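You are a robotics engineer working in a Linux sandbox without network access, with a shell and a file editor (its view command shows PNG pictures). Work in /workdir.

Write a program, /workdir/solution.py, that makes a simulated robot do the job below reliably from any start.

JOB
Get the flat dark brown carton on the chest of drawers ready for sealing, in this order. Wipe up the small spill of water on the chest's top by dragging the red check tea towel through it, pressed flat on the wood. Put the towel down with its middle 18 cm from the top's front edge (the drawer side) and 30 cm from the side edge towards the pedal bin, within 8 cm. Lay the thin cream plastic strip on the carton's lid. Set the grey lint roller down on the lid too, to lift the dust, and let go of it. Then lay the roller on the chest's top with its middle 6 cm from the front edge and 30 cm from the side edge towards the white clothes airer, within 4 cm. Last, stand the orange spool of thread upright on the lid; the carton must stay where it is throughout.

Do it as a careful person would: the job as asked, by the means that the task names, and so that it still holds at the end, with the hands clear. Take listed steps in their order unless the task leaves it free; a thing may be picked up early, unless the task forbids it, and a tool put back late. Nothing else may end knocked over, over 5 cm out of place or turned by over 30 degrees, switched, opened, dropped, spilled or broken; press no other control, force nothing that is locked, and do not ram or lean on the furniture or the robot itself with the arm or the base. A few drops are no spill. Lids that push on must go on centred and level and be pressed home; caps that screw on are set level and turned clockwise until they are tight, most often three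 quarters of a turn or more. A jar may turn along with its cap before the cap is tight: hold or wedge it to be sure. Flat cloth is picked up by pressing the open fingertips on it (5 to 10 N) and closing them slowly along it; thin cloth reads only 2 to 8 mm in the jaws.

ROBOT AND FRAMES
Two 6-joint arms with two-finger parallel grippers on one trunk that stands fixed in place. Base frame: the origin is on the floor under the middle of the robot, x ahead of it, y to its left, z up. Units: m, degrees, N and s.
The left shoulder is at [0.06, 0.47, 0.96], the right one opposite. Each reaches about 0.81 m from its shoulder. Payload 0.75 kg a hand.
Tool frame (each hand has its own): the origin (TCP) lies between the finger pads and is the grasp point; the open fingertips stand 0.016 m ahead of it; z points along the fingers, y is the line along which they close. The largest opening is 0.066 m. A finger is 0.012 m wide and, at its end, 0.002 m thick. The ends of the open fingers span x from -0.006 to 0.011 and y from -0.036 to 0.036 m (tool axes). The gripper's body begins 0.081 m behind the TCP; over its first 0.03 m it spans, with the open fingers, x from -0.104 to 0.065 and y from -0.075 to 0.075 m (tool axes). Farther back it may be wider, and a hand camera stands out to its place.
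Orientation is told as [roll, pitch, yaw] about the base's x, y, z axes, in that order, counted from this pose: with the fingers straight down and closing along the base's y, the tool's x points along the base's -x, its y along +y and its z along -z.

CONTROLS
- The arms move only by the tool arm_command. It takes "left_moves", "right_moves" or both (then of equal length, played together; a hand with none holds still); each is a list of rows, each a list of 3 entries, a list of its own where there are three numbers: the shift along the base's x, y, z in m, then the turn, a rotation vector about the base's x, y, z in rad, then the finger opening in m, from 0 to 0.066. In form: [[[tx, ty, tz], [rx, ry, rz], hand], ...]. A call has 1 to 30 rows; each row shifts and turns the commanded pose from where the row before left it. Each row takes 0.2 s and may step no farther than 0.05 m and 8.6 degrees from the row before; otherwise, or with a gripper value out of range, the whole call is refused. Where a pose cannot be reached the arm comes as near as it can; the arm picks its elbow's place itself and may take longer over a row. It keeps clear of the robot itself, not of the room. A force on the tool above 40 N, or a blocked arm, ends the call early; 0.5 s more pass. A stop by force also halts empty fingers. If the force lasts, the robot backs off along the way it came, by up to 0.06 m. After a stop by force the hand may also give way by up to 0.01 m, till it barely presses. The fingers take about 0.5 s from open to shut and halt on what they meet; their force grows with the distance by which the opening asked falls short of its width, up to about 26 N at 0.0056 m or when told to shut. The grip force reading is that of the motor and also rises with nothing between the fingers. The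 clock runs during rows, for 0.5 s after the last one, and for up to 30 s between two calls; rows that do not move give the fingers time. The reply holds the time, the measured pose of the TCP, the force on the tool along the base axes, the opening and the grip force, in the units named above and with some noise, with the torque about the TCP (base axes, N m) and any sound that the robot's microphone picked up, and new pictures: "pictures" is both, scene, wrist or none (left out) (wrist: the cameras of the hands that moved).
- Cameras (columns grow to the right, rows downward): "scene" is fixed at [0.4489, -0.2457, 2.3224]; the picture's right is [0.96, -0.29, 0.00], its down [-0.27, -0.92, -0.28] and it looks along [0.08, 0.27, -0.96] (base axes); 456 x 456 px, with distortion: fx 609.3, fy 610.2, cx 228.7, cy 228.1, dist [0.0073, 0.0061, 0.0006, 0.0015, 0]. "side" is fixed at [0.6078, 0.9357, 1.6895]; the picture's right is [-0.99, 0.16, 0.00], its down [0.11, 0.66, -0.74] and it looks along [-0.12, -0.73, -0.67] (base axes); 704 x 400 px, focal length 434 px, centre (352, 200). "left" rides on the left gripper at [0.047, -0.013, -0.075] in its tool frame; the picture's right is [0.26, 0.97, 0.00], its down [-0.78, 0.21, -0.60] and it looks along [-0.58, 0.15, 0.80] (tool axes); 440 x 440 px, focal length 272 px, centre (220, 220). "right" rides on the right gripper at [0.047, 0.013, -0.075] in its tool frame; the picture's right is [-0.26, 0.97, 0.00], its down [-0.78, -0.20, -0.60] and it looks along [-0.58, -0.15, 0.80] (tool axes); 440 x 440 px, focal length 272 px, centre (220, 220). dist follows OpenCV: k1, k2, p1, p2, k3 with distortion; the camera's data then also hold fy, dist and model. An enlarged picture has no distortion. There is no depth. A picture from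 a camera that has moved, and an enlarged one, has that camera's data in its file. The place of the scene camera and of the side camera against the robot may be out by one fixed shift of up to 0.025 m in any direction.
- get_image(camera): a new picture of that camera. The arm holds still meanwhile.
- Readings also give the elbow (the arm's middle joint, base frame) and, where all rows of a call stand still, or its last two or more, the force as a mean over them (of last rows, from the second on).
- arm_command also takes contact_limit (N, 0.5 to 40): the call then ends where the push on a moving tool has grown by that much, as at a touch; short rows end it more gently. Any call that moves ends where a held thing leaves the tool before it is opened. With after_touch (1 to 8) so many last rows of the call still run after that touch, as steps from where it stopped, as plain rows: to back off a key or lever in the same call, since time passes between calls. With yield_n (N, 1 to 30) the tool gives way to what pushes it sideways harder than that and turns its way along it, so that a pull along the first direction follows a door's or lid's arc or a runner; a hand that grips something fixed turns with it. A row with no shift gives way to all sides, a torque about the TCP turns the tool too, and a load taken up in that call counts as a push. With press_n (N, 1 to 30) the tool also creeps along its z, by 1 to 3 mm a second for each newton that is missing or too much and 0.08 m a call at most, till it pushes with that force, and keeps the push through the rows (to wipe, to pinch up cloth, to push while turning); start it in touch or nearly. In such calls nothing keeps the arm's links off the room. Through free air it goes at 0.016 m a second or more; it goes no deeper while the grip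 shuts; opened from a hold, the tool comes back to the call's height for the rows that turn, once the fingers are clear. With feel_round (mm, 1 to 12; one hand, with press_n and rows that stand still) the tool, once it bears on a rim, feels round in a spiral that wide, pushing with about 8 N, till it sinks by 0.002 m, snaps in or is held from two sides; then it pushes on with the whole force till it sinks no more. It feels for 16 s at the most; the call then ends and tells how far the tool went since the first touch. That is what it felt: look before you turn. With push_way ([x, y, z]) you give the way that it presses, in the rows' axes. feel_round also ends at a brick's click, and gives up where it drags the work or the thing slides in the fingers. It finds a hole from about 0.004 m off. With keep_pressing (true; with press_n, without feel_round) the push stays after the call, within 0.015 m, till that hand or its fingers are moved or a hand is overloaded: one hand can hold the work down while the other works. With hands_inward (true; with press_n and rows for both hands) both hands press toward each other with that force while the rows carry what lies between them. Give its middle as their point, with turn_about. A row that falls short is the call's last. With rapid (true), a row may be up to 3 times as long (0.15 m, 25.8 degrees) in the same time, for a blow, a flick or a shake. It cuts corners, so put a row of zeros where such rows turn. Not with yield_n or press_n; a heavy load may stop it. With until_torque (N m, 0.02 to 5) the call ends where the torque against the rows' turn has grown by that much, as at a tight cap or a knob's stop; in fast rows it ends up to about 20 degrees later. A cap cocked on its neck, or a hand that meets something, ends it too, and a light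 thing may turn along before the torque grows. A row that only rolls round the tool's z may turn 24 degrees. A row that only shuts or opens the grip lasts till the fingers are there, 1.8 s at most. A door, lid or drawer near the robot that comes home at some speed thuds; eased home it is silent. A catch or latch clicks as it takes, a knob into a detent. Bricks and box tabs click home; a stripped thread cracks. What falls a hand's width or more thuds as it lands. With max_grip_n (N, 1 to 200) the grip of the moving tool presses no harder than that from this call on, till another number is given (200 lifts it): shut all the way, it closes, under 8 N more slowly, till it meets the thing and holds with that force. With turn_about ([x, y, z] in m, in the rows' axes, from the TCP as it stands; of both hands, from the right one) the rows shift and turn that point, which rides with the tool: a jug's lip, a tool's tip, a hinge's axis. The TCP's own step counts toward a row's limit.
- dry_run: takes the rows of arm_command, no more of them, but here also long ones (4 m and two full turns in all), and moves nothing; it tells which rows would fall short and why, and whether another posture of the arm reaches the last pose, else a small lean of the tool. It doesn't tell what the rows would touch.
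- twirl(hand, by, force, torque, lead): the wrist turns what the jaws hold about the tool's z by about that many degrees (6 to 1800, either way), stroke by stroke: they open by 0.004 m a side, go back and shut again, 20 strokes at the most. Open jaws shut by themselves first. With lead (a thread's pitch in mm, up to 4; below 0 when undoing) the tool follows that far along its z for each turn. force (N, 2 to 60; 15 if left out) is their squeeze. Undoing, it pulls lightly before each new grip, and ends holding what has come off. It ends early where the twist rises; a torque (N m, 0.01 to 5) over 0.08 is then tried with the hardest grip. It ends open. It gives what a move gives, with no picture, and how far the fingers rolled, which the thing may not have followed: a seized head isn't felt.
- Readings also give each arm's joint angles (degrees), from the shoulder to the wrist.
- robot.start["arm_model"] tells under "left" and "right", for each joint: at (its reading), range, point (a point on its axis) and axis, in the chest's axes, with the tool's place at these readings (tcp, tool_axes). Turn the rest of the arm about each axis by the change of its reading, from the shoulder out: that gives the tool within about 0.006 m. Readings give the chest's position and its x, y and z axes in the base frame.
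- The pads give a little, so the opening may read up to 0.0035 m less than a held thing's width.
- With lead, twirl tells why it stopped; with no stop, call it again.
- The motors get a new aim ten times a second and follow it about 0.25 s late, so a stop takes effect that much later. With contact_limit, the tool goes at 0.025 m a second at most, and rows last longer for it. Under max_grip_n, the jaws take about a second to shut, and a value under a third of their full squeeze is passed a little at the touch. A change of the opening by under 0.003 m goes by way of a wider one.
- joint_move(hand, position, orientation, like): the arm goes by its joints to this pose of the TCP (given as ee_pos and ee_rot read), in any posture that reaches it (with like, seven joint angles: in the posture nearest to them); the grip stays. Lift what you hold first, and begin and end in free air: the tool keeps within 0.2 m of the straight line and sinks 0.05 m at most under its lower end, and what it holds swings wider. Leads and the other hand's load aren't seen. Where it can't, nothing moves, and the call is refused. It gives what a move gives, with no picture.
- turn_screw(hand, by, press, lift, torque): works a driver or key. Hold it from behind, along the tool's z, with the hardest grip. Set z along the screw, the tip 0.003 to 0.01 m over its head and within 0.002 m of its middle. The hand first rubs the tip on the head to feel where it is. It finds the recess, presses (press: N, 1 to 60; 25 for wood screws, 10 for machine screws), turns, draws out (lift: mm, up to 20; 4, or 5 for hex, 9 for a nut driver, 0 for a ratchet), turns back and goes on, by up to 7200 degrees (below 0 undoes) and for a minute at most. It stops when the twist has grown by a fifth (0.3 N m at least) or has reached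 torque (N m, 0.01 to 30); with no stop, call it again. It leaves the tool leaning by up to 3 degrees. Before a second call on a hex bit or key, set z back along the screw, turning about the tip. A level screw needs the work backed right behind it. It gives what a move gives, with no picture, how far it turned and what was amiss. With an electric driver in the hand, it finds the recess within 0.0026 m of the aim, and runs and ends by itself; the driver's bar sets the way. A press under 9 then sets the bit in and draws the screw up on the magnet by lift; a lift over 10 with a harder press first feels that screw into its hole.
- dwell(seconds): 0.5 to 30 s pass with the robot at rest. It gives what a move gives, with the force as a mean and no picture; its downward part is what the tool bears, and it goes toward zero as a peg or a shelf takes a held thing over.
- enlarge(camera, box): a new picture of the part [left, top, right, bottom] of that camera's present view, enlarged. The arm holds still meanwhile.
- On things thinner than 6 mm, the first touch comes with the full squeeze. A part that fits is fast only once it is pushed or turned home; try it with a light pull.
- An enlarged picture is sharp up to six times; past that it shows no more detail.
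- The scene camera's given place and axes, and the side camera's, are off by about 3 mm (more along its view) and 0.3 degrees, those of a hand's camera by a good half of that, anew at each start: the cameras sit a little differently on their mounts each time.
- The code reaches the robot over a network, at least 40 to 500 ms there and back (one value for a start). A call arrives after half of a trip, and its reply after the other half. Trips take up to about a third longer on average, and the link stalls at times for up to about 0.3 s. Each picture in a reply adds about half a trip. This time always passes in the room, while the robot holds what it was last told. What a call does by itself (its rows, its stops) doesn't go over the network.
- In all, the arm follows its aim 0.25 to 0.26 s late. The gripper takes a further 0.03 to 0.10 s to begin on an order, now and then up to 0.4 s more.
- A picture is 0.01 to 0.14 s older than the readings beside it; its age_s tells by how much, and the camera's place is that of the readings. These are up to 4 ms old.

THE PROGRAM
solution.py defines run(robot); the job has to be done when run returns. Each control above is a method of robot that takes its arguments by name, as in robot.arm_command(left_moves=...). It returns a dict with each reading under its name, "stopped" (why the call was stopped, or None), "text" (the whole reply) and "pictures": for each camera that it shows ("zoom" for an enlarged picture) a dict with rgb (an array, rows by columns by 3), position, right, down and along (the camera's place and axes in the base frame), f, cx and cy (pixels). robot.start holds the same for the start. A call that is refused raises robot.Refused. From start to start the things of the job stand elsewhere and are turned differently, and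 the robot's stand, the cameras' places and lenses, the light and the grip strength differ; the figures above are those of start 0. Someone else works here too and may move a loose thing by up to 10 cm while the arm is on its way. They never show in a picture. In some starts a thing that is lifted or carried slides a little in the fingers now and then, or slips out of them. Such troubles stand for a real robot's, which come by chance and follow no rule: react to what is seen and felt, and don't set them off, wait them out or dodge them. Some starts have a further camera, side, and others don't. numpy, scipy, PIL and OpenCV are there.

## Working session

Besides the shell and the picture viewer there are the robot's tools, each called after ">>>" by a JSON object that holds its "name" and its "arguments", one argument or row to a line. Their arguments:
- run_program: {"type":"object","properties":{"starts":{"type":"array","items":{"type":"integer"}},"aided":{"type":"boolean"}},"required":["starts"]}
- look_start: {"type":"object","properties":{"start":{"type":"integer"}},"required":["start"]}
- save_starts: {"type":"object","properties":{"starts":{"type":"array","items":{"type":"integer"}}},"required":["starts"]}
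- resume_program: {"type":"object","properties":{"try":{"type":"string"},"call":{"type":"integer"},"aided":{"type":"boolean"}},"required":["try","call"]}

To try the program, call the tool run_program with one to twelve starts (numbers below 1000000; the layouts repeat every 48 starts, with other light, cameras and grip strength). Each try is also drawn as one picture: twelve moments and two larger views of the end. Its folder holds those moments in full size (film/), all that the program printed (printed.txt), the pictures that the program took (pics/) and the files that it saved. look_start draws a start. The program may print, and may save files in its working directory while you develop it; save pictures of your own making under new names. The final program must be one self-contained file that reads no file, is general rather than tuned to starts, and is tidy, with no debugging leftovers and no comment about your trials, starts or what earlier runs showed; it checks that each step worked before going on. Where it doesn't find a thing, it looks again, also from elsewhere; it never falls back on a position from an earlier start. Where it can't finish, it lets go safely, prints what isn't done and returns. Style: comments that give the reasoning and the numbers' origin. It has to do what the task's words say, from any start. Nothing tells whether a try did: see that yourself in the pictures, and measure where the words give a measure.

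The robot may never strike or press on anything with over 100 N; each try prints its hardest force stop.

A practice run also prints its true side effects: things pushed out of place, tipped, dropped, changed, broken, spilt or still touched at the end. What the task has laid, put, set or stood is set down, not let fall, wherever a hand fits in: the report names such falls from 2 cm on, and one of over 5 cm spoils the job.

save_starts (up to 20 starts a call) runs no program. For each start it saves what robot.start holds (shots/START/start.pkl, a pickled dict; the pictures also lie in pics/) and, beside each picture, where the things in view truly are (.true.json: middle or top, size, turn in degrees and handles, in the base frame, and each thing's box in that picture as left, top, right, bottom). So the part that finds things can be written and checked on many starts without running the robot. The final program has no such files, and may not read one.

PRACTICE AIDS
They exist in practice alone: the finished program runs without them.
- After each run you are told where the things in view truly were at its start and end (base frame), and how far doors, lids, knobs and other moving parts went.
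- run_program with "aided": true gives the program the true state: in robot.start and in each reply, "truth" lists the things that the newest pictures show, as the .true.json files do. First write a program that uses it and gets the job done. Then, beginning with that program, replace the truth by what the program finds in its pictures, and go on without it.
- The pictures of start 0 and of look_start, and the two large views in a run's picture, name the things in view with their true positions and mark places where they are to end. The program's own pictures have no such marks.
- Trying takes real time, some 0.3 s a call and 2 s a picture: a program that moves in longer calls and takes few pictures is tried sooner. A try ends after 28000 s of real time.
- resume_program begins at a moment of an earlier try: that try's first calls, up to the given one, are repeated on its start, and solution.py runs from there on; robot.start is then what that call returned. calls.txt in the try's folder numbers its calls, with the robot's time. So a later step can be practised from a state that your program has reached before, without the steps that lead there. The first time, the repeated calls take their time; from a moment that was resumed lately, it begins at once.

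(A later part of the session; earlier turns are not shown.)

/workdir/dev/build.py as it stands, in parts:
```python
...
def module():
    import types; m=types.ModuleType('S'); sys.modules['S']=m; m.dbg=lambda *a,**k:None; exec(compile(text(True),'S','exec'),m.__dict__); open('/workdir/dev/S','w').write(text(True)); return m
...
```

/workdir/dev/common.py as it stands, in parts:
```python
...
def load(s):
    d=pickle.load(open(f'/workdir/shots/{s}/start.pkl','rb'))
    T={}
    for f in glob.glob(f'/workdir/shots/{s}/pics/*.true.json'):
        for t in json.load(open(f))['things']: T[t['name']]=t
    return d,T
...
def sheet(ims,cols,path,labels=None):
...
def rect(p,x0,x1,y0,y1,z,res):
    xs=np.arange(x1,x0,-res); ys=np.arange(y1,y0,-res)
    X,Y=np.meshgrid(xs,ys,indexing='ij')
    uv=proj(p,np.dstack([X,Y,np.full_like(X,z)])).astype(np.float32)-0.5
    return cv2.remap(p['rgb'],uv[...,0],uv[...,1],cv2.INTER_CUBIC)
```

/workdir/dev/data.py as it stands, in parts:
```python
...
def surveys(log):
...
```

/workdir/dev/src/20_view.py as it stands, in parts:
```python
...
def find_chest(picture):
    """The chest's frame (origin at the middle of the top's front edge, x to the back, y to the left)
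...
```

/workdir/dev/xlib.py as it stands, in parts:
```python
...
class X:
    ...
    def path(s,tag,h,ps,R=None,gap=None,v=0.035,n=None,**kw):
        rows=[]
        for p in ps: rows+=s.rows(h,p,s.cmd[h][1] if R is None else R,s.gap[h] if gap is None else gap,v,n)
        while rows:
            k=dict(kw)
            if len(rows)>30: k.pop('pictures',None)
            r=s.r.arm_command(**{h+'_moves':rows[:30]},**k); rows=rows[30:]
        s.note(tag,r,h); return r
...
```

View /workdir/runs/036_start369/film.png

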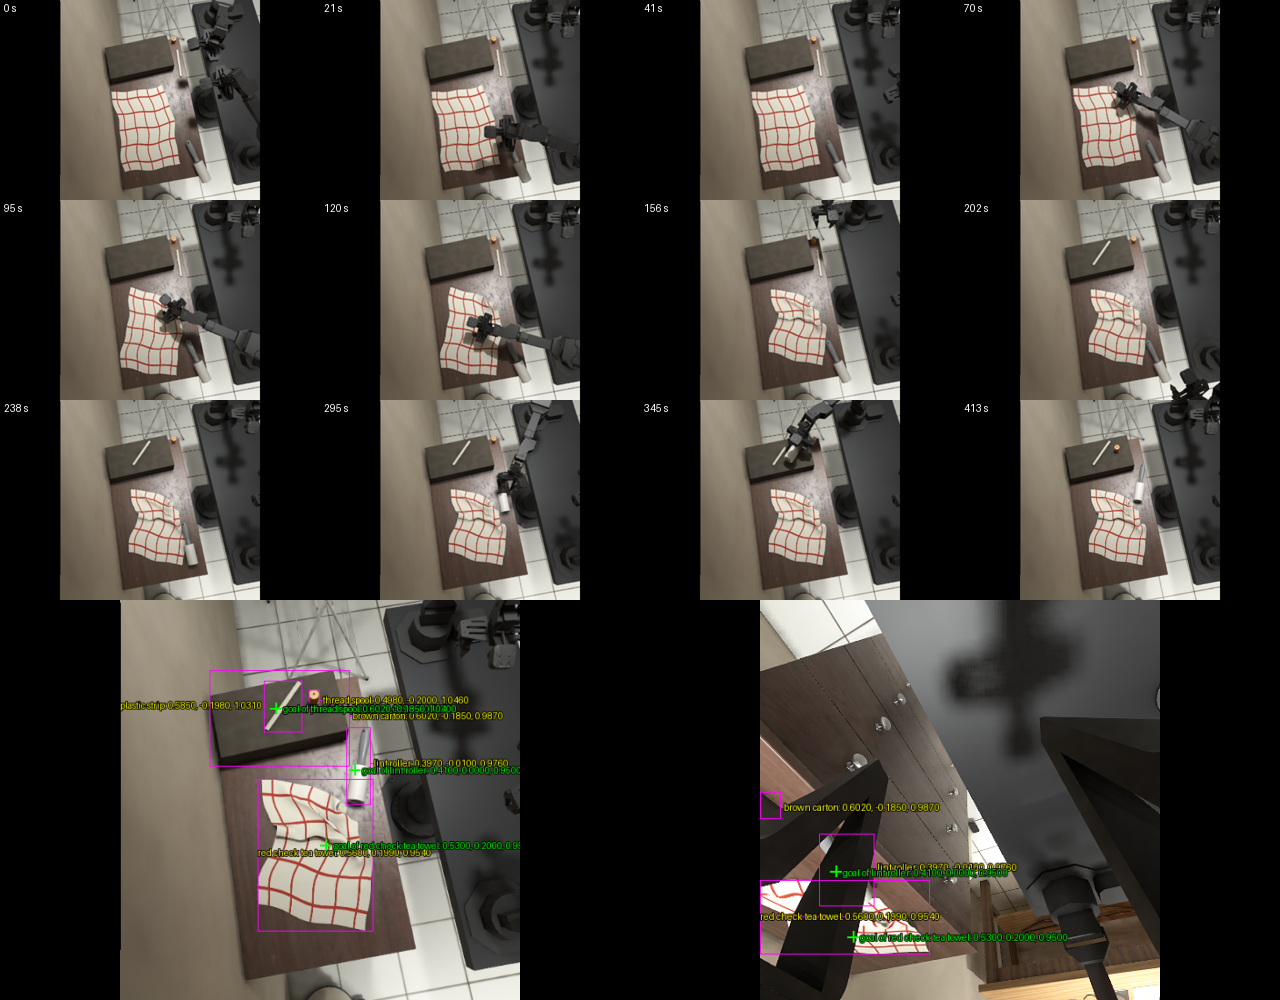

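```bash
cd /workdir/runs/036_start369; ls . film; ls pics | head -100 | tr '\n' ' '; cat printed.txt; sed -n 95,175p calls.txt | cut -c1-200
```

```text
.:
calls.txt
film
film.png
pics
printed.txt
solution.py

film:
00_0s.png
01_21s.png
02_41s.png
03_70s.png
04_95s.png
05_120s.png
06_156s.png
07_202s.png
08_238s.png
09_295s.png
10_345s.png
11_413s.png
000_left.json 000_left.png 000_right.json 000_right.png 000_scene.json 000_scene.png 000_side.json 000_side.png 004_scene.json 004_scene.png 005_zoom.json 005_zoom.png 006_zoom.json 006_zoom.png 007_zoom.json 007_zoom.png 008_zoom.json 008_zoom.png 009_zoom.json 009_zoom.png 012_left.json 012_left.png 013_zoom.json 013_zoom.png 015_left.json 015_left.png 016_zoom.json 016_zoom.png 019_left.json 019_left.png 020_zoom.json 020_zoom.png 022_zoom.json 022_zoom.png 025_right.json 025_right.png 026_zoom.json 026_zoom.png 029_right.json 029_right.png 030_zoom.json 030_zoom.png 032_right.json 032_right.png 033_zoom.json 033_zoom.png 036_zoom.json 036_zoom.png 037_zoom.json 037_zoom.png 038_zoom.json 038_zoom.png 039_zoom.json 039_zoom.png 042_right.json 042_right.png 047_zoom.json 047_zoom.png 068_zoom.json 068_zoom.png 069_zoom.json 069_zoom.png 070_zoom.json 070_zoom.png 071_zoom.json 071_zoom.png 073_right.json 073_right.png 079_zoom.json 079_zoom.png 093_zoom.json 093_zoom.png 094_zoom.json 094_zoom.png 095_zoom.json 095_zoom.png 096_zoom.json 096_zoom.png 100_right.json 100_right.png 103_right.json 103_right.png 105_right.json 105_right.png 125_zoom.json 125_zoom.png 126_zoom.json 126_zoom.png 127_zoom.json 127_zoom.png 128_zoom.json 128_zoom.png 132_left.json 132_left.png 135_left.json 135_left.png 137_left.json 137_left.png 153_zoom.json 153_zoom.png Looking again: the roller is not in the hand.
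All done.
95 180.0 s arm_command
96 182.4 s arm_command
97 184.0 s arm_command
98 185.5 s arm_command
99 187.2 s arm_command
100 188.6 s arm_command
101 192.2 s arm_command
102 192.5 s enlarge
103 193.3 s enlarge
104 194.2 s enlarge
105 194.8 s enlarge
106 202.1 s arm_command
107 203.8 s arm_command
108 204.2 s get_image
109 206.1 s arm_command
110 207.8 s arm_command
111 208.3 s get_image
112 210.1 s arm_command
113 210.5 s get_image
114 212.1 s arm_command
115 214.4 s arm_command
116 215.5 s arm_command
117 217.3 s arm_command
118 218.4 s arm_command
119 221.3 s arm_command
120 223.9 s arm_command
121 225.8 s arm_command
122 227.1 s arm_command
123 228.6 s arm_command
124 230.4 s arm_command
125 231.9 s arm_command
126 234.5 s arm_command
127 234.9 s enlarge
128 235.6 s enlarge
129 236.8 s enlarge
130 237.7 s enlarge
131 238.3 s enlarge
132 245.6 s arm_command
133 247.3 s arm_command
134 247.7 s get_image
135 249.5 s arm_command
136 251.0 s arm_command
137 251.5 s get_image
138 253.2 s arm_command
139 253.6 s get_image
140 255.1 s arm_command
141 257.4 s arm_command
142 258.5 s arm_command
143 260.2 s arm_command
144 261.3 s arm_command
145 264.4 s arm_command
146 265.7 s arm_command
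147 266.8 s arm_command
148 268.1 s arm_command
149 269.3 s arm_command
150 270.4 s arm_command
151 272.5 s arm_command
152 273.8 s arm_command
153 275.5 s arm_command
154 277.2 s arm_command
155 278.9 s arm_command
156 281.4 s arm_command
157 281.8 s enlarge
158 282.7 s enlarge
159 283.4 s enlarge
160 284.1 s enlarge
161 288.9 s arm_command
162 290.9 s arm_command
163 291.3 s get_image
164 293.1 s arm_command
165 294.7 s arm_command
166 295.1 s get_image
167 296.8 s arm_command
168 297.3 s get_image
169 298.9 s arm_command
170 301.2 s arm_command
171 302.3 s arm_command
172 303.8 s arm_command
173 305.7 s arm_command
174 307.0 s arm_command
175 309.8 s arm_command
```

>>> {"name": "run_program", "arguments": {
  "starts": [36,37,38,39,40,41,42,43,44,45,46,47],
  "aided": false
}}

```text
start 36: the program ran to its end; ended at 316 s after 217 calls; force stops 0; side effects: none; picture: runs/037_start36/film.png
truly, at the start (base frame, m): red check tea towel middle [0.682, 0.252, 0.951]; chest of drawers top top [0.623, 0.15, 0.95], turned -90.0 degrees; plastic strip middle [0.423, -0.063, 0.956], turned 78.0 degrees; brown carton middle [0.664, -0.1, 0.987], turned 4.0 degrees; lint roller middle [0.448, 0.382, 0.976], turned 113.0 degrees; thread spool middle [0.479, -0.236, 0.971], turned 91.0 degrees
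truly, at the end (base frame, m): red check tea towel middle [0.61, 0.25, 0.954]; chest of drawers top top [0.623, 0.15, 0.95], turned -90.0 degrees; plastic strip middle [0.681, -0.135, 1.031], turned 34.0 degrees; brown carton middle [0.664, -0.1, 0.987], turned 4.0 degrees; lint roller middle [0.463, 0.052, 0.976], turned -117.0 degrees; thread spool middle [0.549, -0.142, 1.046], turned 80.0 degrees
truly, parts that move: top chest drawer slides from 0 (shut) to 343 (open) mm: 0 at the start, 0 to 0 on the way, 0 at the end; second chest drawer slides from 0 (shut) to 343 (open) mm: 0 at the start, 0 to 0 on the way, 0 at the end
All done.

start 37: the program ran to its end; ended at 310 s after 213 calls; force stops 0; side effects: none; picture: runs/037_start37/film.png
truly, at the start (base frame, m): red check tea towel middle [0.582, 0.152, 0.951]; chest of drawers top top [0.523, 0.05, 0.95], turned -90.0 degrees; plastic strip middle [0.32, -0.168, 0.956], turned 77.0 degrees; brown carton middle [0.55, -0.21, 0.987], turned -180.0 degrees; lint roller middle [0.378, 0.337, 0.976], turned -88.0 degrees; thread spool middle [0.324, -0.313, 0.971], turned -79.0 degrees; top chest drawer middle [0.456, 0.05, 0.81], slid to 0.0 (shut 0.0, open 0.343)
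truly, at the end (base frame, m): red check tea towel middle [0.51, 0.142, 0.955]; chest of drawers top top [0.523, 0.05, 0.95], turned -90.0 degrees; plastic strip middle [0.475, -0.169, 1.031], turned 15.0 degrees; brown carton middle [0.55, -0.21, 0.987], turned -180.0 degrees; lint roller middle [0.348, -0.05, 0.976], turned 10.0 degrees; thread spool middle [0.518, -0.245, 1.046], turned -79.0 degrees
truly, parts that move: top chest drawer slides from 0 (shut) to 343 (open) mm: 0 at the start, 0 to 0 on the way, 0 at the end; second chest drawer slides from 0 (shut) to 343 (open) mm: 0 at the start, 0 to 0 on the way, 0 at the end
All done.

start 38: the program ran to its end; ended at 323 s after 202 calls; force stops 0; side effects: none; picture: runs/037_start38/film.png
truly, at the start (base frame, m): red check tea towel middle [0.632, 0.302, 0.951]; chest of drawers top top [0.573, 0.2, 0.95], turned -90.0 degrees; plastic strip middle [0.397, -0.033, 0.956], turned 91.0 degrees; brown carton middle [0.6, -0.06, 0.987], turned 180.0 degrees; lint roller middle [0.417, 0.449, 0.976], turned 78.0 degrees; thread spool middle [0.377, -0.186, 0.971], turned 161.0 degrees; top chest drawer middle [0.506, 0.2, 0.81], slid to 0.0 (shut 0.0, open 0.343)
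truly, at the end (base frame, m): red check tea towel middle [0.555, 0.294, 0.954]; chest of drawers top top [0.573, 0.2, 0.95], turned -90.0 degrees; plastic strip middle [0.556, -0.062, 1.031], turned 120.0 degrees; brown carton middle [0.6, -0.06, 0.987], turned -180.0 degrees; lint roller middle [0.398, 0.098, 0.976], turned 81.0 degrees; thread spool middle [0.478, -0.091, 1.046], turned 159.0 degrees
truly, parts that move: top chest drawer slides from 0 (shut) to 343 (open) mm: 0 at the start, 0 to 0 on the way, 0 at the end; second chest drawer slides from 0 (shut) to 343 (open) mm: 0 at the start, 0 to 0 on the way, 0 at the end
Looking again: the strip is not where it was.
All done.

start 39: the program ran to its end; ended at 386 s after 223 calls; force stops 0; side effects: none; picture: runs/037_start39/film.png
truly, at the start (base frame, m): red check tea towel middle [0.682, 0.252, 0.951]; chest of drawers top top [0.623, 0.15, 0.95], turned -90.0 degrees; plastic strip middle [0.417, -0.107, 0.956], turned -83.0 degrees; brown carton middle [0.65, -0.11, 0.987], turned 180.0 degrees; lint roller middle [0.449, 0.442, 0.976], turned 70.0 degrees; thread spool middle [0.413, -0.224, 0.971], turned 32.0 degrees
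truly, at the end (base frame, m): red check tea towel middle [0.619, 0.256, 0.952]; chest of drawers top top [0.623, 0.15, 0.95], turned -90.0 degrees; plastic strip middle [0.606, -0.096, 1.031], turned -45.0 degrees; brown carton middle [0.65, -0.11, 0.987], turned -180.0 degrees; lint roller middle [0.448, 0.041, 0.976], turned 79.0 degrees; thread spool middle [0.532, -0.137, 1.046], turned 51.0 degrees
truly, parts that move: top chest drawer slides from 0 (shut) to 343 (open) mm: 0 at the start, 0 to 0 on the way, 0 at the end; second chest drawer slides from 0 (shut) to 343 (open) mm: 0 at the start, 0 to 0 on the way, 0 at the end
Looking again: the spool is not where it was.
All done.

start 40: the program ran to its end; ended at 297 s after 219 calls; force stops 0; side effects: none; picture: runs/037_start40/film.png
truly, at the start (base frame, m): red check tea towel middle [0.682, 0.252, 0.951]; chest of drawers top top [0.623, 0.15, 0.95], turned -90.0 degrees; plastic strip middle [0.432, -0.088, 0.956], turned 89.0 degrees; brown carton middle [0.65, -0.11, 0.987], turned 180.0 degrees; lint roller middle [0.43, 0.364, 0.976], turned 84.0 degrees; thread spool middle [0.439, -0.233, 0.971], turned 78.0 degrees
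truly, at the end (base frame, m): red check tea towel middle [0.601, 0.249, 0.952]; chest of drawers top top [0.623, 0.15, 0.95], turned -90.0 degrees; plastic strip middle [0.546, -0.109, 1.031], turned 60.0 degrees; brown carton middle [0.65, -0.11, 0.987], turned -180.0 degrees; lint roller middle [0.481, 0.065, 0.976], turned -129.0 degrees; thread spool middle [0.588, -0.153, 1.046], turned 124.0 degrees
truly, parts that move: top chest drawer slides from 0 (shut) to 343 (open) mm: 0 at the start, 0 to 0 on the way, 0 at the end; second chest drawer slides from 0 (shut) to 343 (open) mm: 0 at the start, 0 to 0 on the way, 0 at the end
All done.

start 41: the program ran to its end; ended at 274 s after 197 calls; force stops 1, the hardest at 40 N; side effects: none; picture: runs/037_start41/film.png
truly, at the start (base frame, m): red check tea towel middle [0.632, 0.302, 0.951]; chest of drawers top top [0.573, 0.2, 0.95], turned -90.0 degrees; plastic strip middle [0.377, 0.009, 0.956], turned 91.0 degrees; brown carton middle [0.6, -0.06, 0.987], turned 180.0 degrees; lint roller middle [0.389, 0.497, 0.976], turned -81.0 degrees; thread spool middle [0.368, -0.174, 0.971], turned -19.0 degrees; top chest drawer middle [0.506, 0.2, 0.81], slid to 0.0 (shut 0.0, open 0.343)
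truly, at the end (base frame, m): red check tea towel middle [0.548, 0.295, 0.956]; chest of drawers top top [0.573, 0.2, 0.95], turned -90.0 degrees; plastic strip middle [0.504, -0.088, 1.031], turned 149.0 degrees; brown carton middle [0.601, -0.057, 0.987], turned 179.0 degrees; lint roller middle [0.392, 0.105, 0.976], turned 80.0 degrees; thread spool middle [0.521, -0.037, 1.046], turned 13.0 degrees
truly, parts that move: top chest drawer slides from 0 (shut) to 343 (open) mm: 0 at the start, 0 to 0 on the way, 0 at the end; second chest drawer slides from 0 (shut) to 343 (open) mm: 0 at the start, 0 to 0 on the way, 0 at the end
All done.

start 42: the program ran to its end; ended at 283 s after 217 calls; force stops 0; side effects: none; picture: runs/037_start42/film.png
truly, at the start (base frame, m): red check tea towel middle [0.632, 0.202, 0.951]; chest of drawers top top [0.573, 0.1, 0.95], turned -90.0 degrees; plastic strip middle [0.384, -0.067, 0.956], turned -101.0 degrees; brown carton middle [0.6, -0.16, 0.987], turned -180.0 degrees; lint roller middle [0.405, 0.38, 0.976], turned -98.0 degrees; thread spool middle [0.369, -0.274, 0.971], turned -33.0 degrees; top chest drawer middle [0.506, 0.1, 0.81], slid to 0.0 (shut 0.0, open 0.343)
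truly, at the end (base frame, m): red check tea towel middle [0.557, 0.195, 0.955]; chest of drawers top top [0.573, 0.1, 0.95], turned -90.0 degrees; plastic strip middle [0.571, -0.179, 1.031], turned -135.0 degrees; brown carton middle [0.6, -0.16, 0.987], turned -180.0 degrees; lint roller middle [0.392, 0.001, 0.976], turned 69.0 degrees; thread spool middle [0.48, -0.191, 1.046], turned -33.0 degrees
truly, parts that move: top chest drawer slides from 0 (shut) to 343 (open) mm: 0 at the start, 0 to 0 on the way, 0 at the end; second chest drawer slides from 0 (shut) to 343 (open) mm: 0 at the start, 0 to 0 on the way, 0 at the end
All done.

start 43: the program ran to its end; ended at 325 s after 252 calls; force stops 0; side effects: none; picture: runs/037_start43/film.png
truly, at the start (base frame, m): red check tea towel middle [0.682, 0.202, 0.951]; chest of drawers top top [0.623, 0.1, 0.95], turned -90.0 degrees; plastic strip middle [0.438, -0.132, 0.956], turned -89.0 degrees; brown carton middle [0.653, -0.185, 0.987], turned -179.0 degrees; lint roller middle [0.458, 0.33, 0.976], turned 74.0 degrees; thread spool middle [0.417, -0.283, 0.971], turned -148.0 degrees; top chest drawer middle [0.556, 0.1, 0.81], slid to 0.0 (shut 0.0, open 0.343)
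truly, at the end (base frame, m): red check tea towel middle [0.605, 0.2, 0.954]; chest of drawers top top [0.623, 0.1, 0.95], turned -90.0 degrees; plastic strip middle [0.65, -0.195, 1.031], turned -133.0 degrees; brown carton middle [0.653, -0.185, 0.987], turned -179.0 degrees; lint roller middle [0.453, -0.007, 0.976], turned 70.0 degrees; thread spool middle [0.536, -0.212, 1.046], turned -146.0 degrees
truly, parts that move: top chest drawer slides from 0 (shut) to 343 (open) mm: 0 at the start, 0 to 0 on the way, 0 at the end; second chest drawer slides from 0 (shut) to 343 (open) mm: 0 at the start, 0 to 0 on the way, 0 at the end
All done.

start 44: the program ran to its end; ended at 239 s after 170 calls; force stops 0; side effects: none; picture: runs/037_start44/film.png
truly, at the start (base frame, m): red check tea towel middle [0.582, 0.352, 0.951]; chest of drawers top top [0.523, 0.25, 0.95], turned -90.0 degrees; plastic strip middle [0.325, 0.01, 0.956], turned 90.0 degrees; brown carton middle [0.544, -0.037, 0.987], turned -179.0 degrees; lint roller middle [0.38, 0.514, 0.976], turned -94.0 degrees; thread spool middle [0.329, -0.131, 0.971], turned 131.0 degrees; top chest drawer middle [0.456, 0.25, 0.81], slid to 0.0 (shut 0.0, open 0.343)
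truly, at the end (base frame, m): red check tea towel middle [0.53, 0.36, 0.955]; chest of drawers top top [0.523, 0.25, 0.95], turned -90.0 degrees; plastic strip middle [0.543, -0.022, 1.031], turned 136.0 degrees; brown carton middle [0.544, -0.037, 0.987], turned -179.0 degrees; lint roller middle [0.348, 0.147, 0.976], turned 70.0 degrees; thread spool middle [0.423, -0.07, 1.046], turned 147.0 degrees
truly, parts that move: top chest drawer slides from 0 (shut) to 343 (open) mm: 0 at the start, 0 to 0 on the way, 0 at the end; second chest drawer slides from 0 (shut) to 343 (open) mm: 0 at the start, 0 to 0 on the way, 0 at the end
All done.

start 45: the program ran to its end; ended at 286 s after 202 calls; force stops 0; side effects: none; picture: runs/037_start45/film.png
truly, at the start (base frame, m): red check tea towel middle [0.582, 0.352, 0.951]; chest of drawers top top [0.523, 0.25, 0.95], turned -90.0 degrees; plastic strip middle [0.325, 0.01, 0.956], turned 90.0 degrees; brown carton middle [0.55, -0.01, 0.987], turned 180.0 degrees; lint roller middle [0.335, 0.5, 0.976], turned 83.0 degrees; thread spool middle [0.322, -0.124, 0.971], turned -160.0 degrees; top chest drawer middle [0.456, 0.25, 0.81], slid to 0.0 (shut 0.0, open 0.343)
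truly, at the end (base frame, m): red check tea towel middle [0.498, 0.349, 0.956]; chest of drawers top top [0.523, 0.25, 0.95], turned -90.0 degrees; plastic strip middle [0.542, 0.004, 1.031], turned 135.0 degrees; brown carton middle [0.55, -0.01, 0.987], turned -180.0 degrees; lint roller middle [0.355, 0.151, 0.976], turned 0.0 degrees; thread spool middle [0.428, -0.041, 1.046], turned -125.0 degrees
truly, parts that move: top chest drawer slides from 0 (shut) to 343 (open) mm: 0 at the start, 0 to 0 on the way, 0 at the end; second chest drawer slides from 0 (shut) to 343 (open) mm: 0 at the start, 0 to 0 on the way, 0 at the end
Looking again: the spool is not where it was.
All done.

start 46: the program ran to its end; ended at 274 s after 203 calls; force stops 0; side effects: none; picture: runs/037_start46/film.png
truly, at the start (base frame, m): red check tea towel middle [0.582, 0.152, 0.951]; chest of drawers top top [0.523, 0.05, 0.95], turned -90.0 degrees; plastic strip middle [0.325, -0.19, 0.956], turned 90.0 degrees; brown carton middle [0.55, -0.21, 0.987], turned 180.0 degrees; lint roller middle [0.345, 0.319, 0.976], turned 94.0 degrees; thread spool middle [0.32, -0.318, 0.971], turned -82.0 degrees; top chest drawer middle [0.456, 0.05, 0.81], slid to 0.0 (shut 0.0, open 0.343)
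truly, at the end (base frame, m): red check tea towel middle [0.531, 0.171, 0.951]; chest of drawers top top [0.523, 0.05, 0.95], turned -90.0 degrees; plastic strip middle [0.565, -0.239, 1.031], turned 30.0 degrees; brown carton middle [0.55, -0.21, 0.987], turned -180.0 degrees; lint roller middle [0.349, -0.06, 0.976], turned 80.0 degrees; thread spool middle [0.461, -0.221, 1.046], turned -84.0 degrees
truly, parts that move: top chest drawer slides from 0 (shut) to 343 (open) mm: 0 at the start, 0 to 0 on the way, 0 at the end; second chest drawer slides from 0 (shut) to 343 (open) mm: 0 at the start, 0 to 0 on the way, 0 at the end
All done.

start 47: the program ran to its end; ended at 301 s after 197 calls; force stops 0; side effects: none; picture: runs/037_start47/film.png
truly, at the start (base frame, m): red check tea towel middle [0.682, 0.252, 0.951]; chest of drawers top top [0.623, 0.15, 0.95], turned -90.0 degrees; plastic strip middle [0.431, -0.034, 0.956], turned -102.0 degrees; brown carton middle [0.65, -0.11, 0.987], turned 180.0 degrees; lint roller middle [0.471, 0.369, 0.976], turned -97.0 degrees; thread spool middle [0.439, -0.228, 0.971], turned 98.0 degrees
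truly, at the end (base frame, m): red check tea towel middle [0.61, 0.251, 0.955]; chest of drawers top top [0.623, 0.15, 0.95], turned -90.0 degrees; plastic strip middle [0.501, -0.113, 1.031], turned -90.0 degrees; brown carton middle [0.65, -0.11, 0.987], turned 180.0 degrees; lint roller middle [0.466, 0.065, 0.976], turned -119.0 degrees; thread spool middle [0.563, -0.158, 1.046], turned 83.0 degrees
truly, parts that move: top chest drawer slides from 0 (shut) to 343 (open) mm: 0 at the start, 0 to 0 on the way, 0 at the end; second chest drawer slides from 0 (shut) to 343 (open) mm: 0 at the start, 0 to 0 on the way, 0 at the end
All done.
```

```bash
cd /workdir/dev; cat > score.py <<'EOF'
import numpy as np
# start: chest xy, towel end, roller end, strip end(x,y,yaw), spool end, carton start(x,y,yaw), carton end
D={340:((.523,.15),(.521,.265),(.358,.062),(.618,-.107,-45),(.463,-.141),(.55,-.11,180),(.55,-.11,180)),
351:((.573,.2),(.582,.32),(.412,.096),(.508,-.095,149),(.495,-.038),(.6,-.06,180),(.6,-.06,180)),
362:((.573,.1),(.59,.213),(.394,.001),(.609,-.18,45),(.477,-.187),(.6,-.16,180),(.6,-.16,180)),
369:((.573,.1),(.56,.199),(.397,-.01),(.585,-.198,48),(.498,-.2),(.602,-.185,-177),(.602,-.185,-177)),
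36:((.623,.15),(.61,.25),(.463,.052),(.681,-.135,34),(.549,-.142),(.664,-.1,4),(.664,-.1,4)),
37:((.523,.05),(.51,.142),(.348,-.05),(.475,-.169,15),(.518,-.245),(.55,-.21,180),(.55,-.21,180)),
38:((.573,.2),(.555,.294),(.398,.098),(.556,-.062,120),(.478,-.091),(.6,-.06,180),(.6,-.06,180)),
39:((.623,.15),(.619,.256),(.448,.041),(.606,-.096,-45),(.532,-.137),(.65,-.11,180),(.65,-.11,180)),
40:((.623,.15),(.601,.249),(.481,.065),(.546,-.109,60),(.588,-.153),(.65,-.11,180),(.65,-.11,180)),
41:((.573,.2),(.548,.295),(.392,.105),(.504,-.088,149),(.521,-.037),(.6,-.06,180),(.601,-.057,179)),
42:((.573,.1),(.557,.195),(.392,.001),(.571,-.179,-135),(.48,-.191),(.6,-.16,180),(.6,-.16,180)),
43:((.623,.1),(.605,.2),(.453,-.007),(.65,-.195,-133),(.536,-.212),(.653,-.185,-179),(.653,-.185,-179)),
44:((.523,.25),(.53,.36),(.348,.147),(.543,-.022,136),(.423,-.07),(.544,-.037,-179),(.544,-.037,-179)),
45:((.523,.25),(.498,.349),(.355,.151),(.542,.004,135),(.428,-.041),(.55,-.01,180),(.55,-.01,180)),
46:((.523,.05),(.531,.171),(.349,-.06),(.565,-.239,30),(.461,-.221),(.55,-.21,180),(.55,-.21,180)),
47:((.623,.15),(.61,.251),(.466,.065),(.501,-.113,-90),(.563,-.158),(.65,-.11,180),(.65,-.11,180))}
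for s,(c,t,r,st,sp,c0,c1) in D.items():
    O=np.array(c)-(.223,0); a=np.radians(c1[2]); R=np.array([[np.cos(a),-np.sin(a)],[np.sin(a),np.cos(a)]])
    ins=lambda p:(np.array([.18,.095])-np.abs((np.array(p)-c1[:2])@R)).min()
    d=.085*np.array([np.cos(np.radians(st[2])),np.sin(np.radians(st[2]))])
    print(s,'towel %.1f cm  roller %.1f cm  strip ends inside lid by %.1f cm  spool inside by %.1f cm  carton moved %.0f mm'%(100*np.linalg.norm(t-O-(.18,.1)),100*np.linalg.norm(r-O-(.06,-.1)),100*min(ins(st[:2]+d),ins(st[:2]-d)),100*ins(sp),1000*np.linalg.norm(np.subtract(c0[:2],c1[:2]))))
EOF
python score.py; cat wipeview.py | head -40; ls ../runs/037_start41/pics/*.png | xargs -n1 basename | tr '\n' ' '; grep -n -v -E 'arm_command$|enlarge$|get_image$' ../runs/037_start41/calls.txt | head
```

```text
340 towel 4.4 cm  roller 1.2 cm  strip ends inside lid by 3.2 cm  spool inside by 6.4 cm  carton moved 0 mm
351 towel 5.6 cm  roller 0.4 cm  strip ends inside lid by 1.5 cm  spool inside by 7.3 cm  carton moved 0 mm
362 towel 6.1 cm  roller 1.6 cm  strip ends inside lid by 1.5 cm  spool inside by 5.7 cm  carton moved 0 mm
369 towel 3.0 cm  roller 1.6 cm  strip ends inside lid by 2.3 cm  spool inside by 7.5 cm  carton moved 0 mm
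36 towel 3.0 cm  roller 0.4 cm  strip ends inside lid by 1.6 cm  spool inside by 6.1 cm  carton moved 0 mm
37 towel 3.1 cm  roller 1.2 cm  strip ends inside lid by 2.3 cm  spool inside by 6.0 cm  carton moved 0 mm
38 towel 2.6 cm  roller 1.2 cm  strip ends inside lid by 1.9 cm  spool inside by 5.8 cm  carton moved 0 mm
39 towel 3.9 cm  roller 1.5 cm  strip ends inside lid by 2.1 cm  spool inside by 6.2 cm  carton moved 0 mm
40 towel 2.1 cm  roller 2.6 cm  strip ends inside lid by 2.0 cm  spool inside by 5.2 cm  carton moved 0 mm
41 towel 1.9 cm  roller 1.9 cm  strip ends inside lid by 1.0 cm  spool inside by 7.6 cm  carton moved 3 mm
42 towel 2.7 cm  roller 1.8 cm  strip ends inside lid by 1.6 cm  spool inside by 6.0 cm  carton moved 0 mm
43 towel 2.5 cm  roller 1.0 cm  strip ends inside lid by 2.4 cm  spool inside by 6.3 cm  carton moved 0 mm
44 towel 5.1 cm  roller 1.2 cm  strip ends inside lid by 2.0 cm  spool inside by 5.8 cm  carton moved 0 mm
45 towel 1.8 cm  roller 0.5 cm  strip ends inside lid by 2.1 cm  spool inside by 5.8 cm  carton moved 0 mm
46 towel 5.5 cm  roller 1.5 cm  strip ends inside lid by 2.4 cm  spool inside by 8.4 cm  carton moved 0 mm
47 towel 3.0 cm  roller 1.6 cm  strip ends inside lid by 0.7 cm  spool inside by 4.7 cm  carton moved 0 mm
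from common import *
import sys
ims=[];L=[]
for d in sys.argv[1:]:
    log=pickle.load(open(f'{d}/log.pkl','rb')); T={t['name']:t for t in log[0][1]['truth']}; c=T['chest of drawers top']['top']
    for tag in ['first','drag','end']:
        r=[r for t,r in log if t==tag][0]
        ims.append(rect(r['pictures']['scene'],c[0]-0.28,c[0]+0.26,c[1]-0.45,c[1]+0.45,0.95,0.0018)); L.append(d.split('start')[-1]+' '+tag)
    ls=open(f'{d}/log.txt').read().splitlines(); print(d)
    for l in ls:
        if l.startswith('pinch'): print('  ',l[l.index('gap'):][:90])
    for l in ls[:5]: print('  ',l[:48],end='')
    print()
    for l in ls[-5:]: print('  ',l[:48],end='')
    print()
sheet(ims,3,'/workdir/v/a.png',L)
000_left.png 000_right.png 000_scene.png 000_side.png 004_scene.png 005_zoom.png 006_zoom.png 007_zoom.png 008_zoom.png 009_zoom.png 012_left.png 013_zoom.png 015_left.png 016_zoom.png 019_left.png 020_zoom.png 022_zoom.png 025_right.png 026_zoom.png 028_right.png 029_zoom.png 032_right.png 033_zoom.png 035_zoom.png 036_zoom.png 037_zoom.png 038_zoom.png 041_right.png 046_zoom.png 066_zoom.png 067_zoom.png 068_zoom.png 069_zoom.png 072_right.png 077_zoom.png 092_zoom.png 093_zoom.png 095_zoom.png 096_zoom.png 100_left.png 104_left.png 107_left.png 128_zoom.png 129_zoom.png 130_zoom.png 131_zoom.png 135_left.png 138_left.png 142_left.png 163_zoom.png 164_zoom.png 165_zoom.png 166_zoom.png 169_left.png 173_left.png 175_left.png 195_zoom.png 196_zoom.png 197_zoom.png 198_zoom.png 202_right.png 205_right.png 208_right.png 227_zoom.png 228_zoom.png 229_zoom.png 230_zoom.png 
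```

View /workdir/runs/037_start41/film.png

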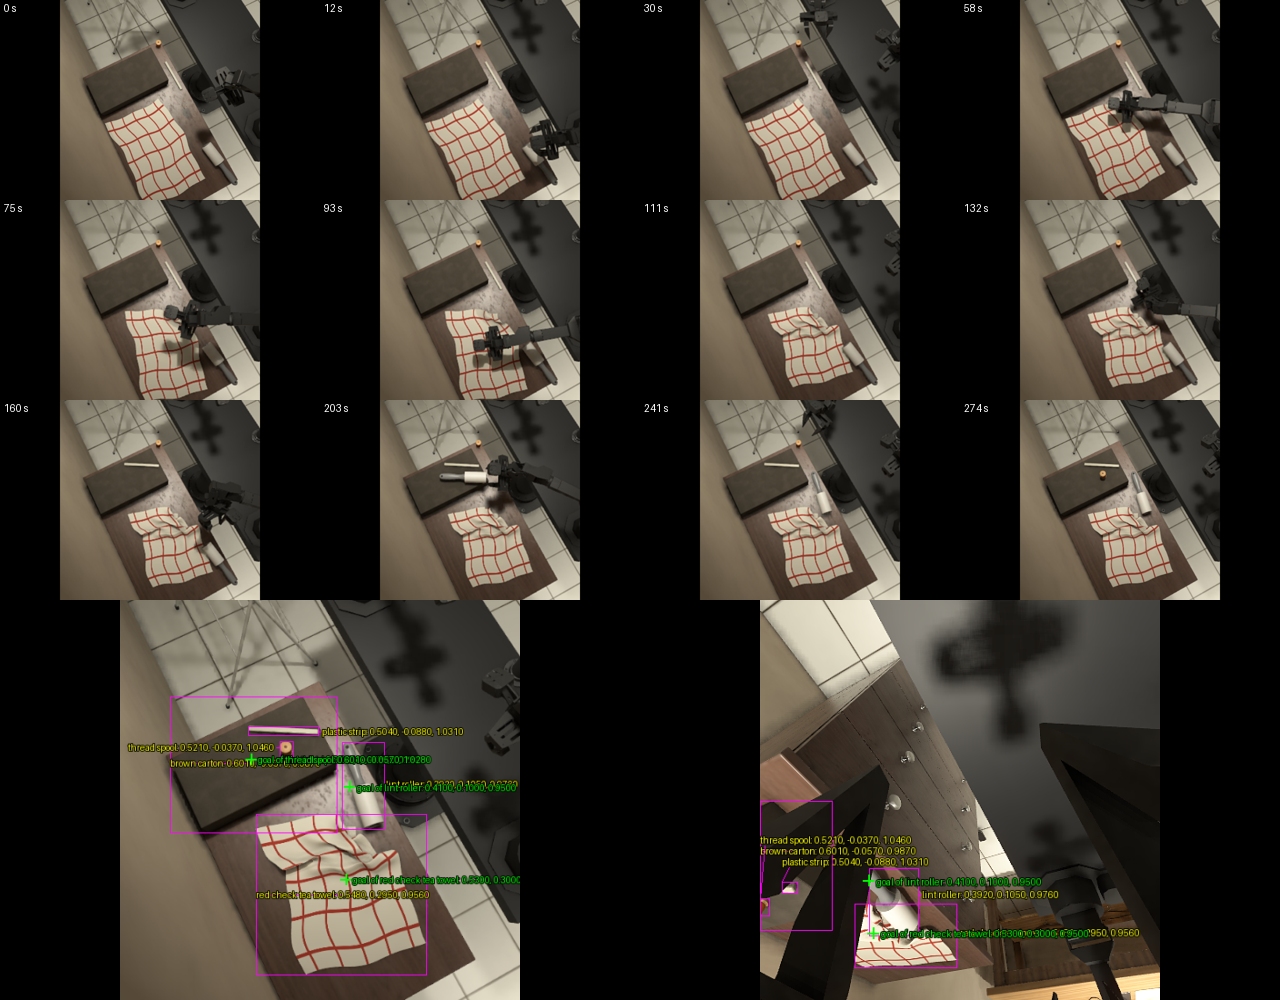

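```bash
cd /workdir/dev; cat common.py | head -50; cat ../runs/037_start41/pics/005_zoom.json; echo; for f in ../runs/037_start41/pics/*zoom.json; do python -c "
import json,sys; j=json.load(open('$f')); print('$f'[-13:-10], round(j.get('f',j.get('fx',0))), end=' | ')"; done
```

```text
import pickle, json, glob, os, numpy as np, cv2
from PIL import Image
def load(s):
    d=pickle.load(open(f'/workdir/shots/{s}/start.pkl','rb'))
    T={}
    for f in glob.glob(f'/workdir/shots/{s}/pics/*.true.json'):
        for t in json.load(open(f))['things']: T[t['name']]=t
    return d,T
def starts(): return sorted(int(x) for x in os.listdir('/workdir/shots'))
def sheet(ims,cols,path,labels=None):
    h=max(i.shape[0] for i in ims); w=max(i.shape[1] for i in ims)
    rows=(len(ims)+cols-1)//cols
    S=np.zeros((rows*h,cols*w,3),np.uint8)
    for k,i in enumerate(ims):
        if i.ndim==2: i=np.dstack([i]*3)
        i=np.ascontiguousarray(i).astype(np.uint8).copy()
        if labels: cv2.putText(i,str(labels[k]),(4,16),0,0.55,(0,255,255),2)
        S[k//cols*h:k//cols*h+i.shape[0],k%cols*w:k%cols*w+i.shape[1]]=i
    Image.fromarray(S).save(path)
def proj(p,P):
    P=np.asarray(P,float); d=P-p['position']
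    z=d@p['along']; x=d@p['right']/z; y=d@p['down']/z
    if 'dist' in p and p['dist'] is not None:
        k1,k2,p1,p2,k3=p['dist']; r2=x*x+y*y; k=1+k1*r2+k2*r2**2+k3*r2**3
        x,y=x*k+2*p1*x*y+p2*(r2+2*x*x), y*k+p1*(r2+2*y*y)+2*p2*x*y
    return np.stack([p['f']*x+p['cx'],p.get('fy',p['f'])*y+p['cy']],-1)
def rect(p,x0,x1,y0,y1,z,res):
    xs=np.arange(x1,x0,-res); ys=np.arange(y1,y0,-res)
    X,Y=np.meshgrid(xs,ys,indexing='ij')
    uv=proj(p,np.dstack([X,Y,np.full_like(X,z)])).astype(np.float32)-0.5
    return cv2.remap(p['rgb'],uv[...,0],uv[...,1],cv2.INTER_CUBIC)
{"position": [0.6036, 0.3225, 2.1029], "right": [-0.8848, 0.466, 0.0], "down": [0.4564, 0.8665, -0.2022], "along": [-0.0942, -0.1789, -0.9794], "f": 543.3, "cx": 235.1, "cy": 222.5, "age_s": 0.041}
005 543 | 006 1656 | 007 3953 | 008 1813 | 009 854 | 013 543 | 016 543 | 020 543 | 022 854 | 026 543 | 029 543 | 033 543 | 035 543 | 036 1656 | 037 3953 | 038 1816 | 046 543 | 066 543 | 067 1656 | 068 3953 | 069 1813 | 077 543 | 092 543 | 093 1656 | 095 3953 | 096 1813 | 128 543 | 129 1656 | 130 3953 | 131 1709 | 163 543 | 164 1662 | 165 3953 | 166 1712 | 195 543 | 196 1762 | 197 3953 | 198 1709 | 227 543 | 228 1749 | 229 3598 | 230 1709 | 
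```

```bash
cd /workdir/dev; mkdir -p ../v; cat > check_runs.py <<'EOF'
"""Contact sheets of a run's surveys. check_runs.py TAG dir..."""
from common import *; import sys,build
S=build.module()
def pic(f):
    j=json.load(open(f[:-3]+'json')); j={k:(np.array(v) if isinstance(v,list) else v) for k,v in j.items()}
    j['rgb']=np.array(Image.open(f).convert('RGB')); return j
tag=sys.argv[1]; spill=[];L=[];seq=[];L2=[]
for d in sys.argv[2:]:
    name=d.split('start')[-1]
    chest,move=S.find_chest(pic(sorted(glob.glob(d+'/pics/*_scene.png'))[1]))
    Z=[pic(f) for f in sorted(glob.glob(d+'/pics/*_zoom.png'))]; f0=Z[0]['f']
    # a survey is an overview followed by a close-up
    sv=[a for a,b in zip(Z,Z[1:]) if a['f']<f0*1.1 and b['f']>f0*2.2]
    o=chest.p; z=0.95-move.p[2]
    def crop(p,u0,u1,v0,v1,res): return rect(p,o[0]+u0,o[0]+u1,o[1]+v0,o[1]+v1,z,res)
    for k,p in (('before',sv[0]),('after',sv[2]),('end',sv[-1])):
        im=crop(p,-0.01,0.17,-0.10,0.14,0.0012).astype(float)
        if k=='before': g=110/np.median(im.reshape(-1,3),0).mean()
        spill.append(np.clip(im*g,0,255)); L.append(name+' '+k)
    row=sv[2:]
    seq.append([crop(p,-0.05,0.45,-0.42,0.42,0.0047) for p in row]); L2.append(name)
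sheet(spill,6,f'/workdir/v/spill_{tag}.png',L)
n=max(map(len,seq)); blank=0*seq[0][0]
sheet([i for r in seq for i in r+[blank]*(n-len(r))],n,f'/workdir/v/seq_{tag}.png',[l if k==0 else '' for l in L2 for k in range(n)])
EOF
python check_runs.py a ../runs/037_start{36,37,38,39,40,41,42,43}; python check_runs.py b ../runs/037_start{44,45,46,47} ../runs/036_start{340,351,362,369}
```

```text
(no output)
```

View /workdir/v/spill_a.png

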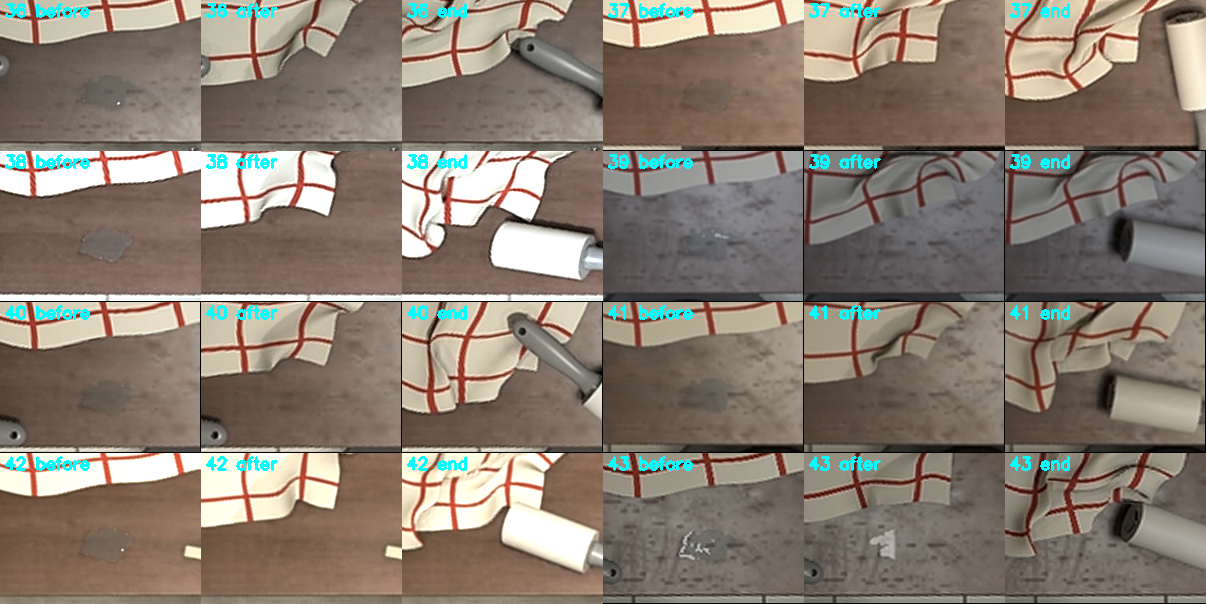

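View /workdir/v/spill_b.png

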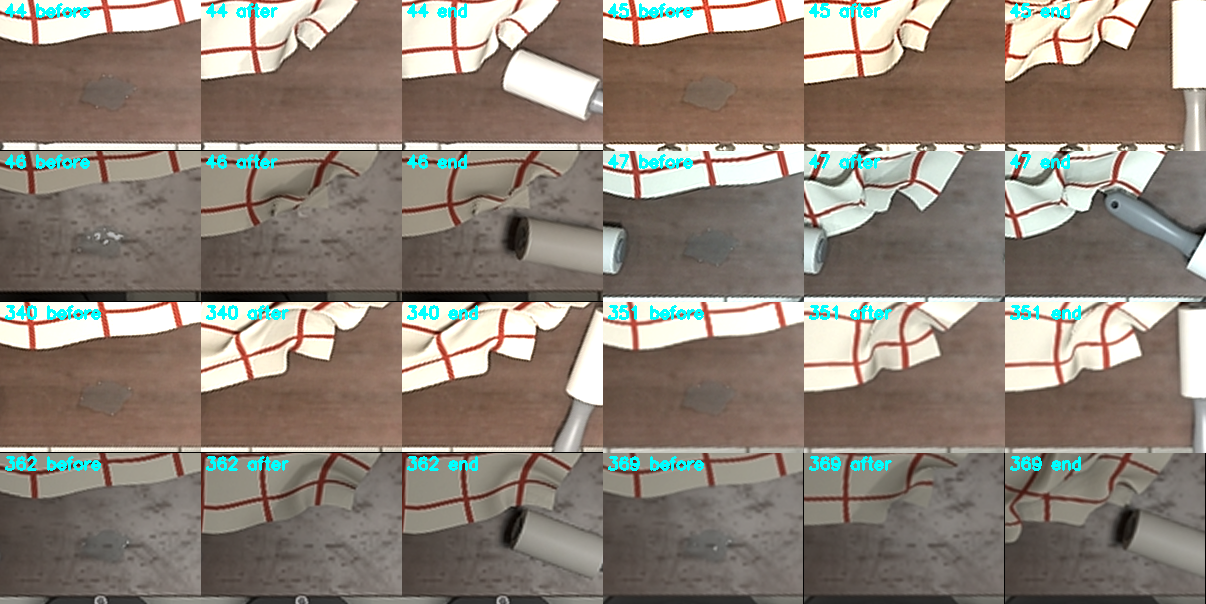

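```bash
cd /workdir/dev; cat > v_43.py <<'EOF'
from common import *; import sys,build
S=build.module()
def pic(f):
    j=json.load(open(f[:-3]+'json')); j={k:(np.array(v) if isinstance(v,list) else v) for k,v in j.items()}
    j['rgb']=np.array(Image.open(f).convert('RGB')); return j
d=sys.argv[1]
chest,move=S.find_chest(pic(sorted(glob.glob(d+'/pics/*_scene.png'))[1])); o=chest.p
F=sorted(glob.glob(d+'/pics/*.png')); ims=[];L=[]; f0=pic([f for f in F if 'zoom' in f][0])['f']
for f in F:
    p=pic(f); n=os.path.basename(f)[:-4]
    if int(n[:3])<34 or ('zoom' in f and p['f']>f0*1.1) or int(n[:3])>int(sys.argv[2]): continue
    ims.append(rect(p,o[0]-0.02,o[0]+0.2,o[1]-0.12,o[1]+0.16,0.95,0.001)); L.append(n)
sheet(ims,4,'/workdir/v/a.png',L)
EOF
python v_43.py ../runs/037_start43 175
```

```text
(no output)
```

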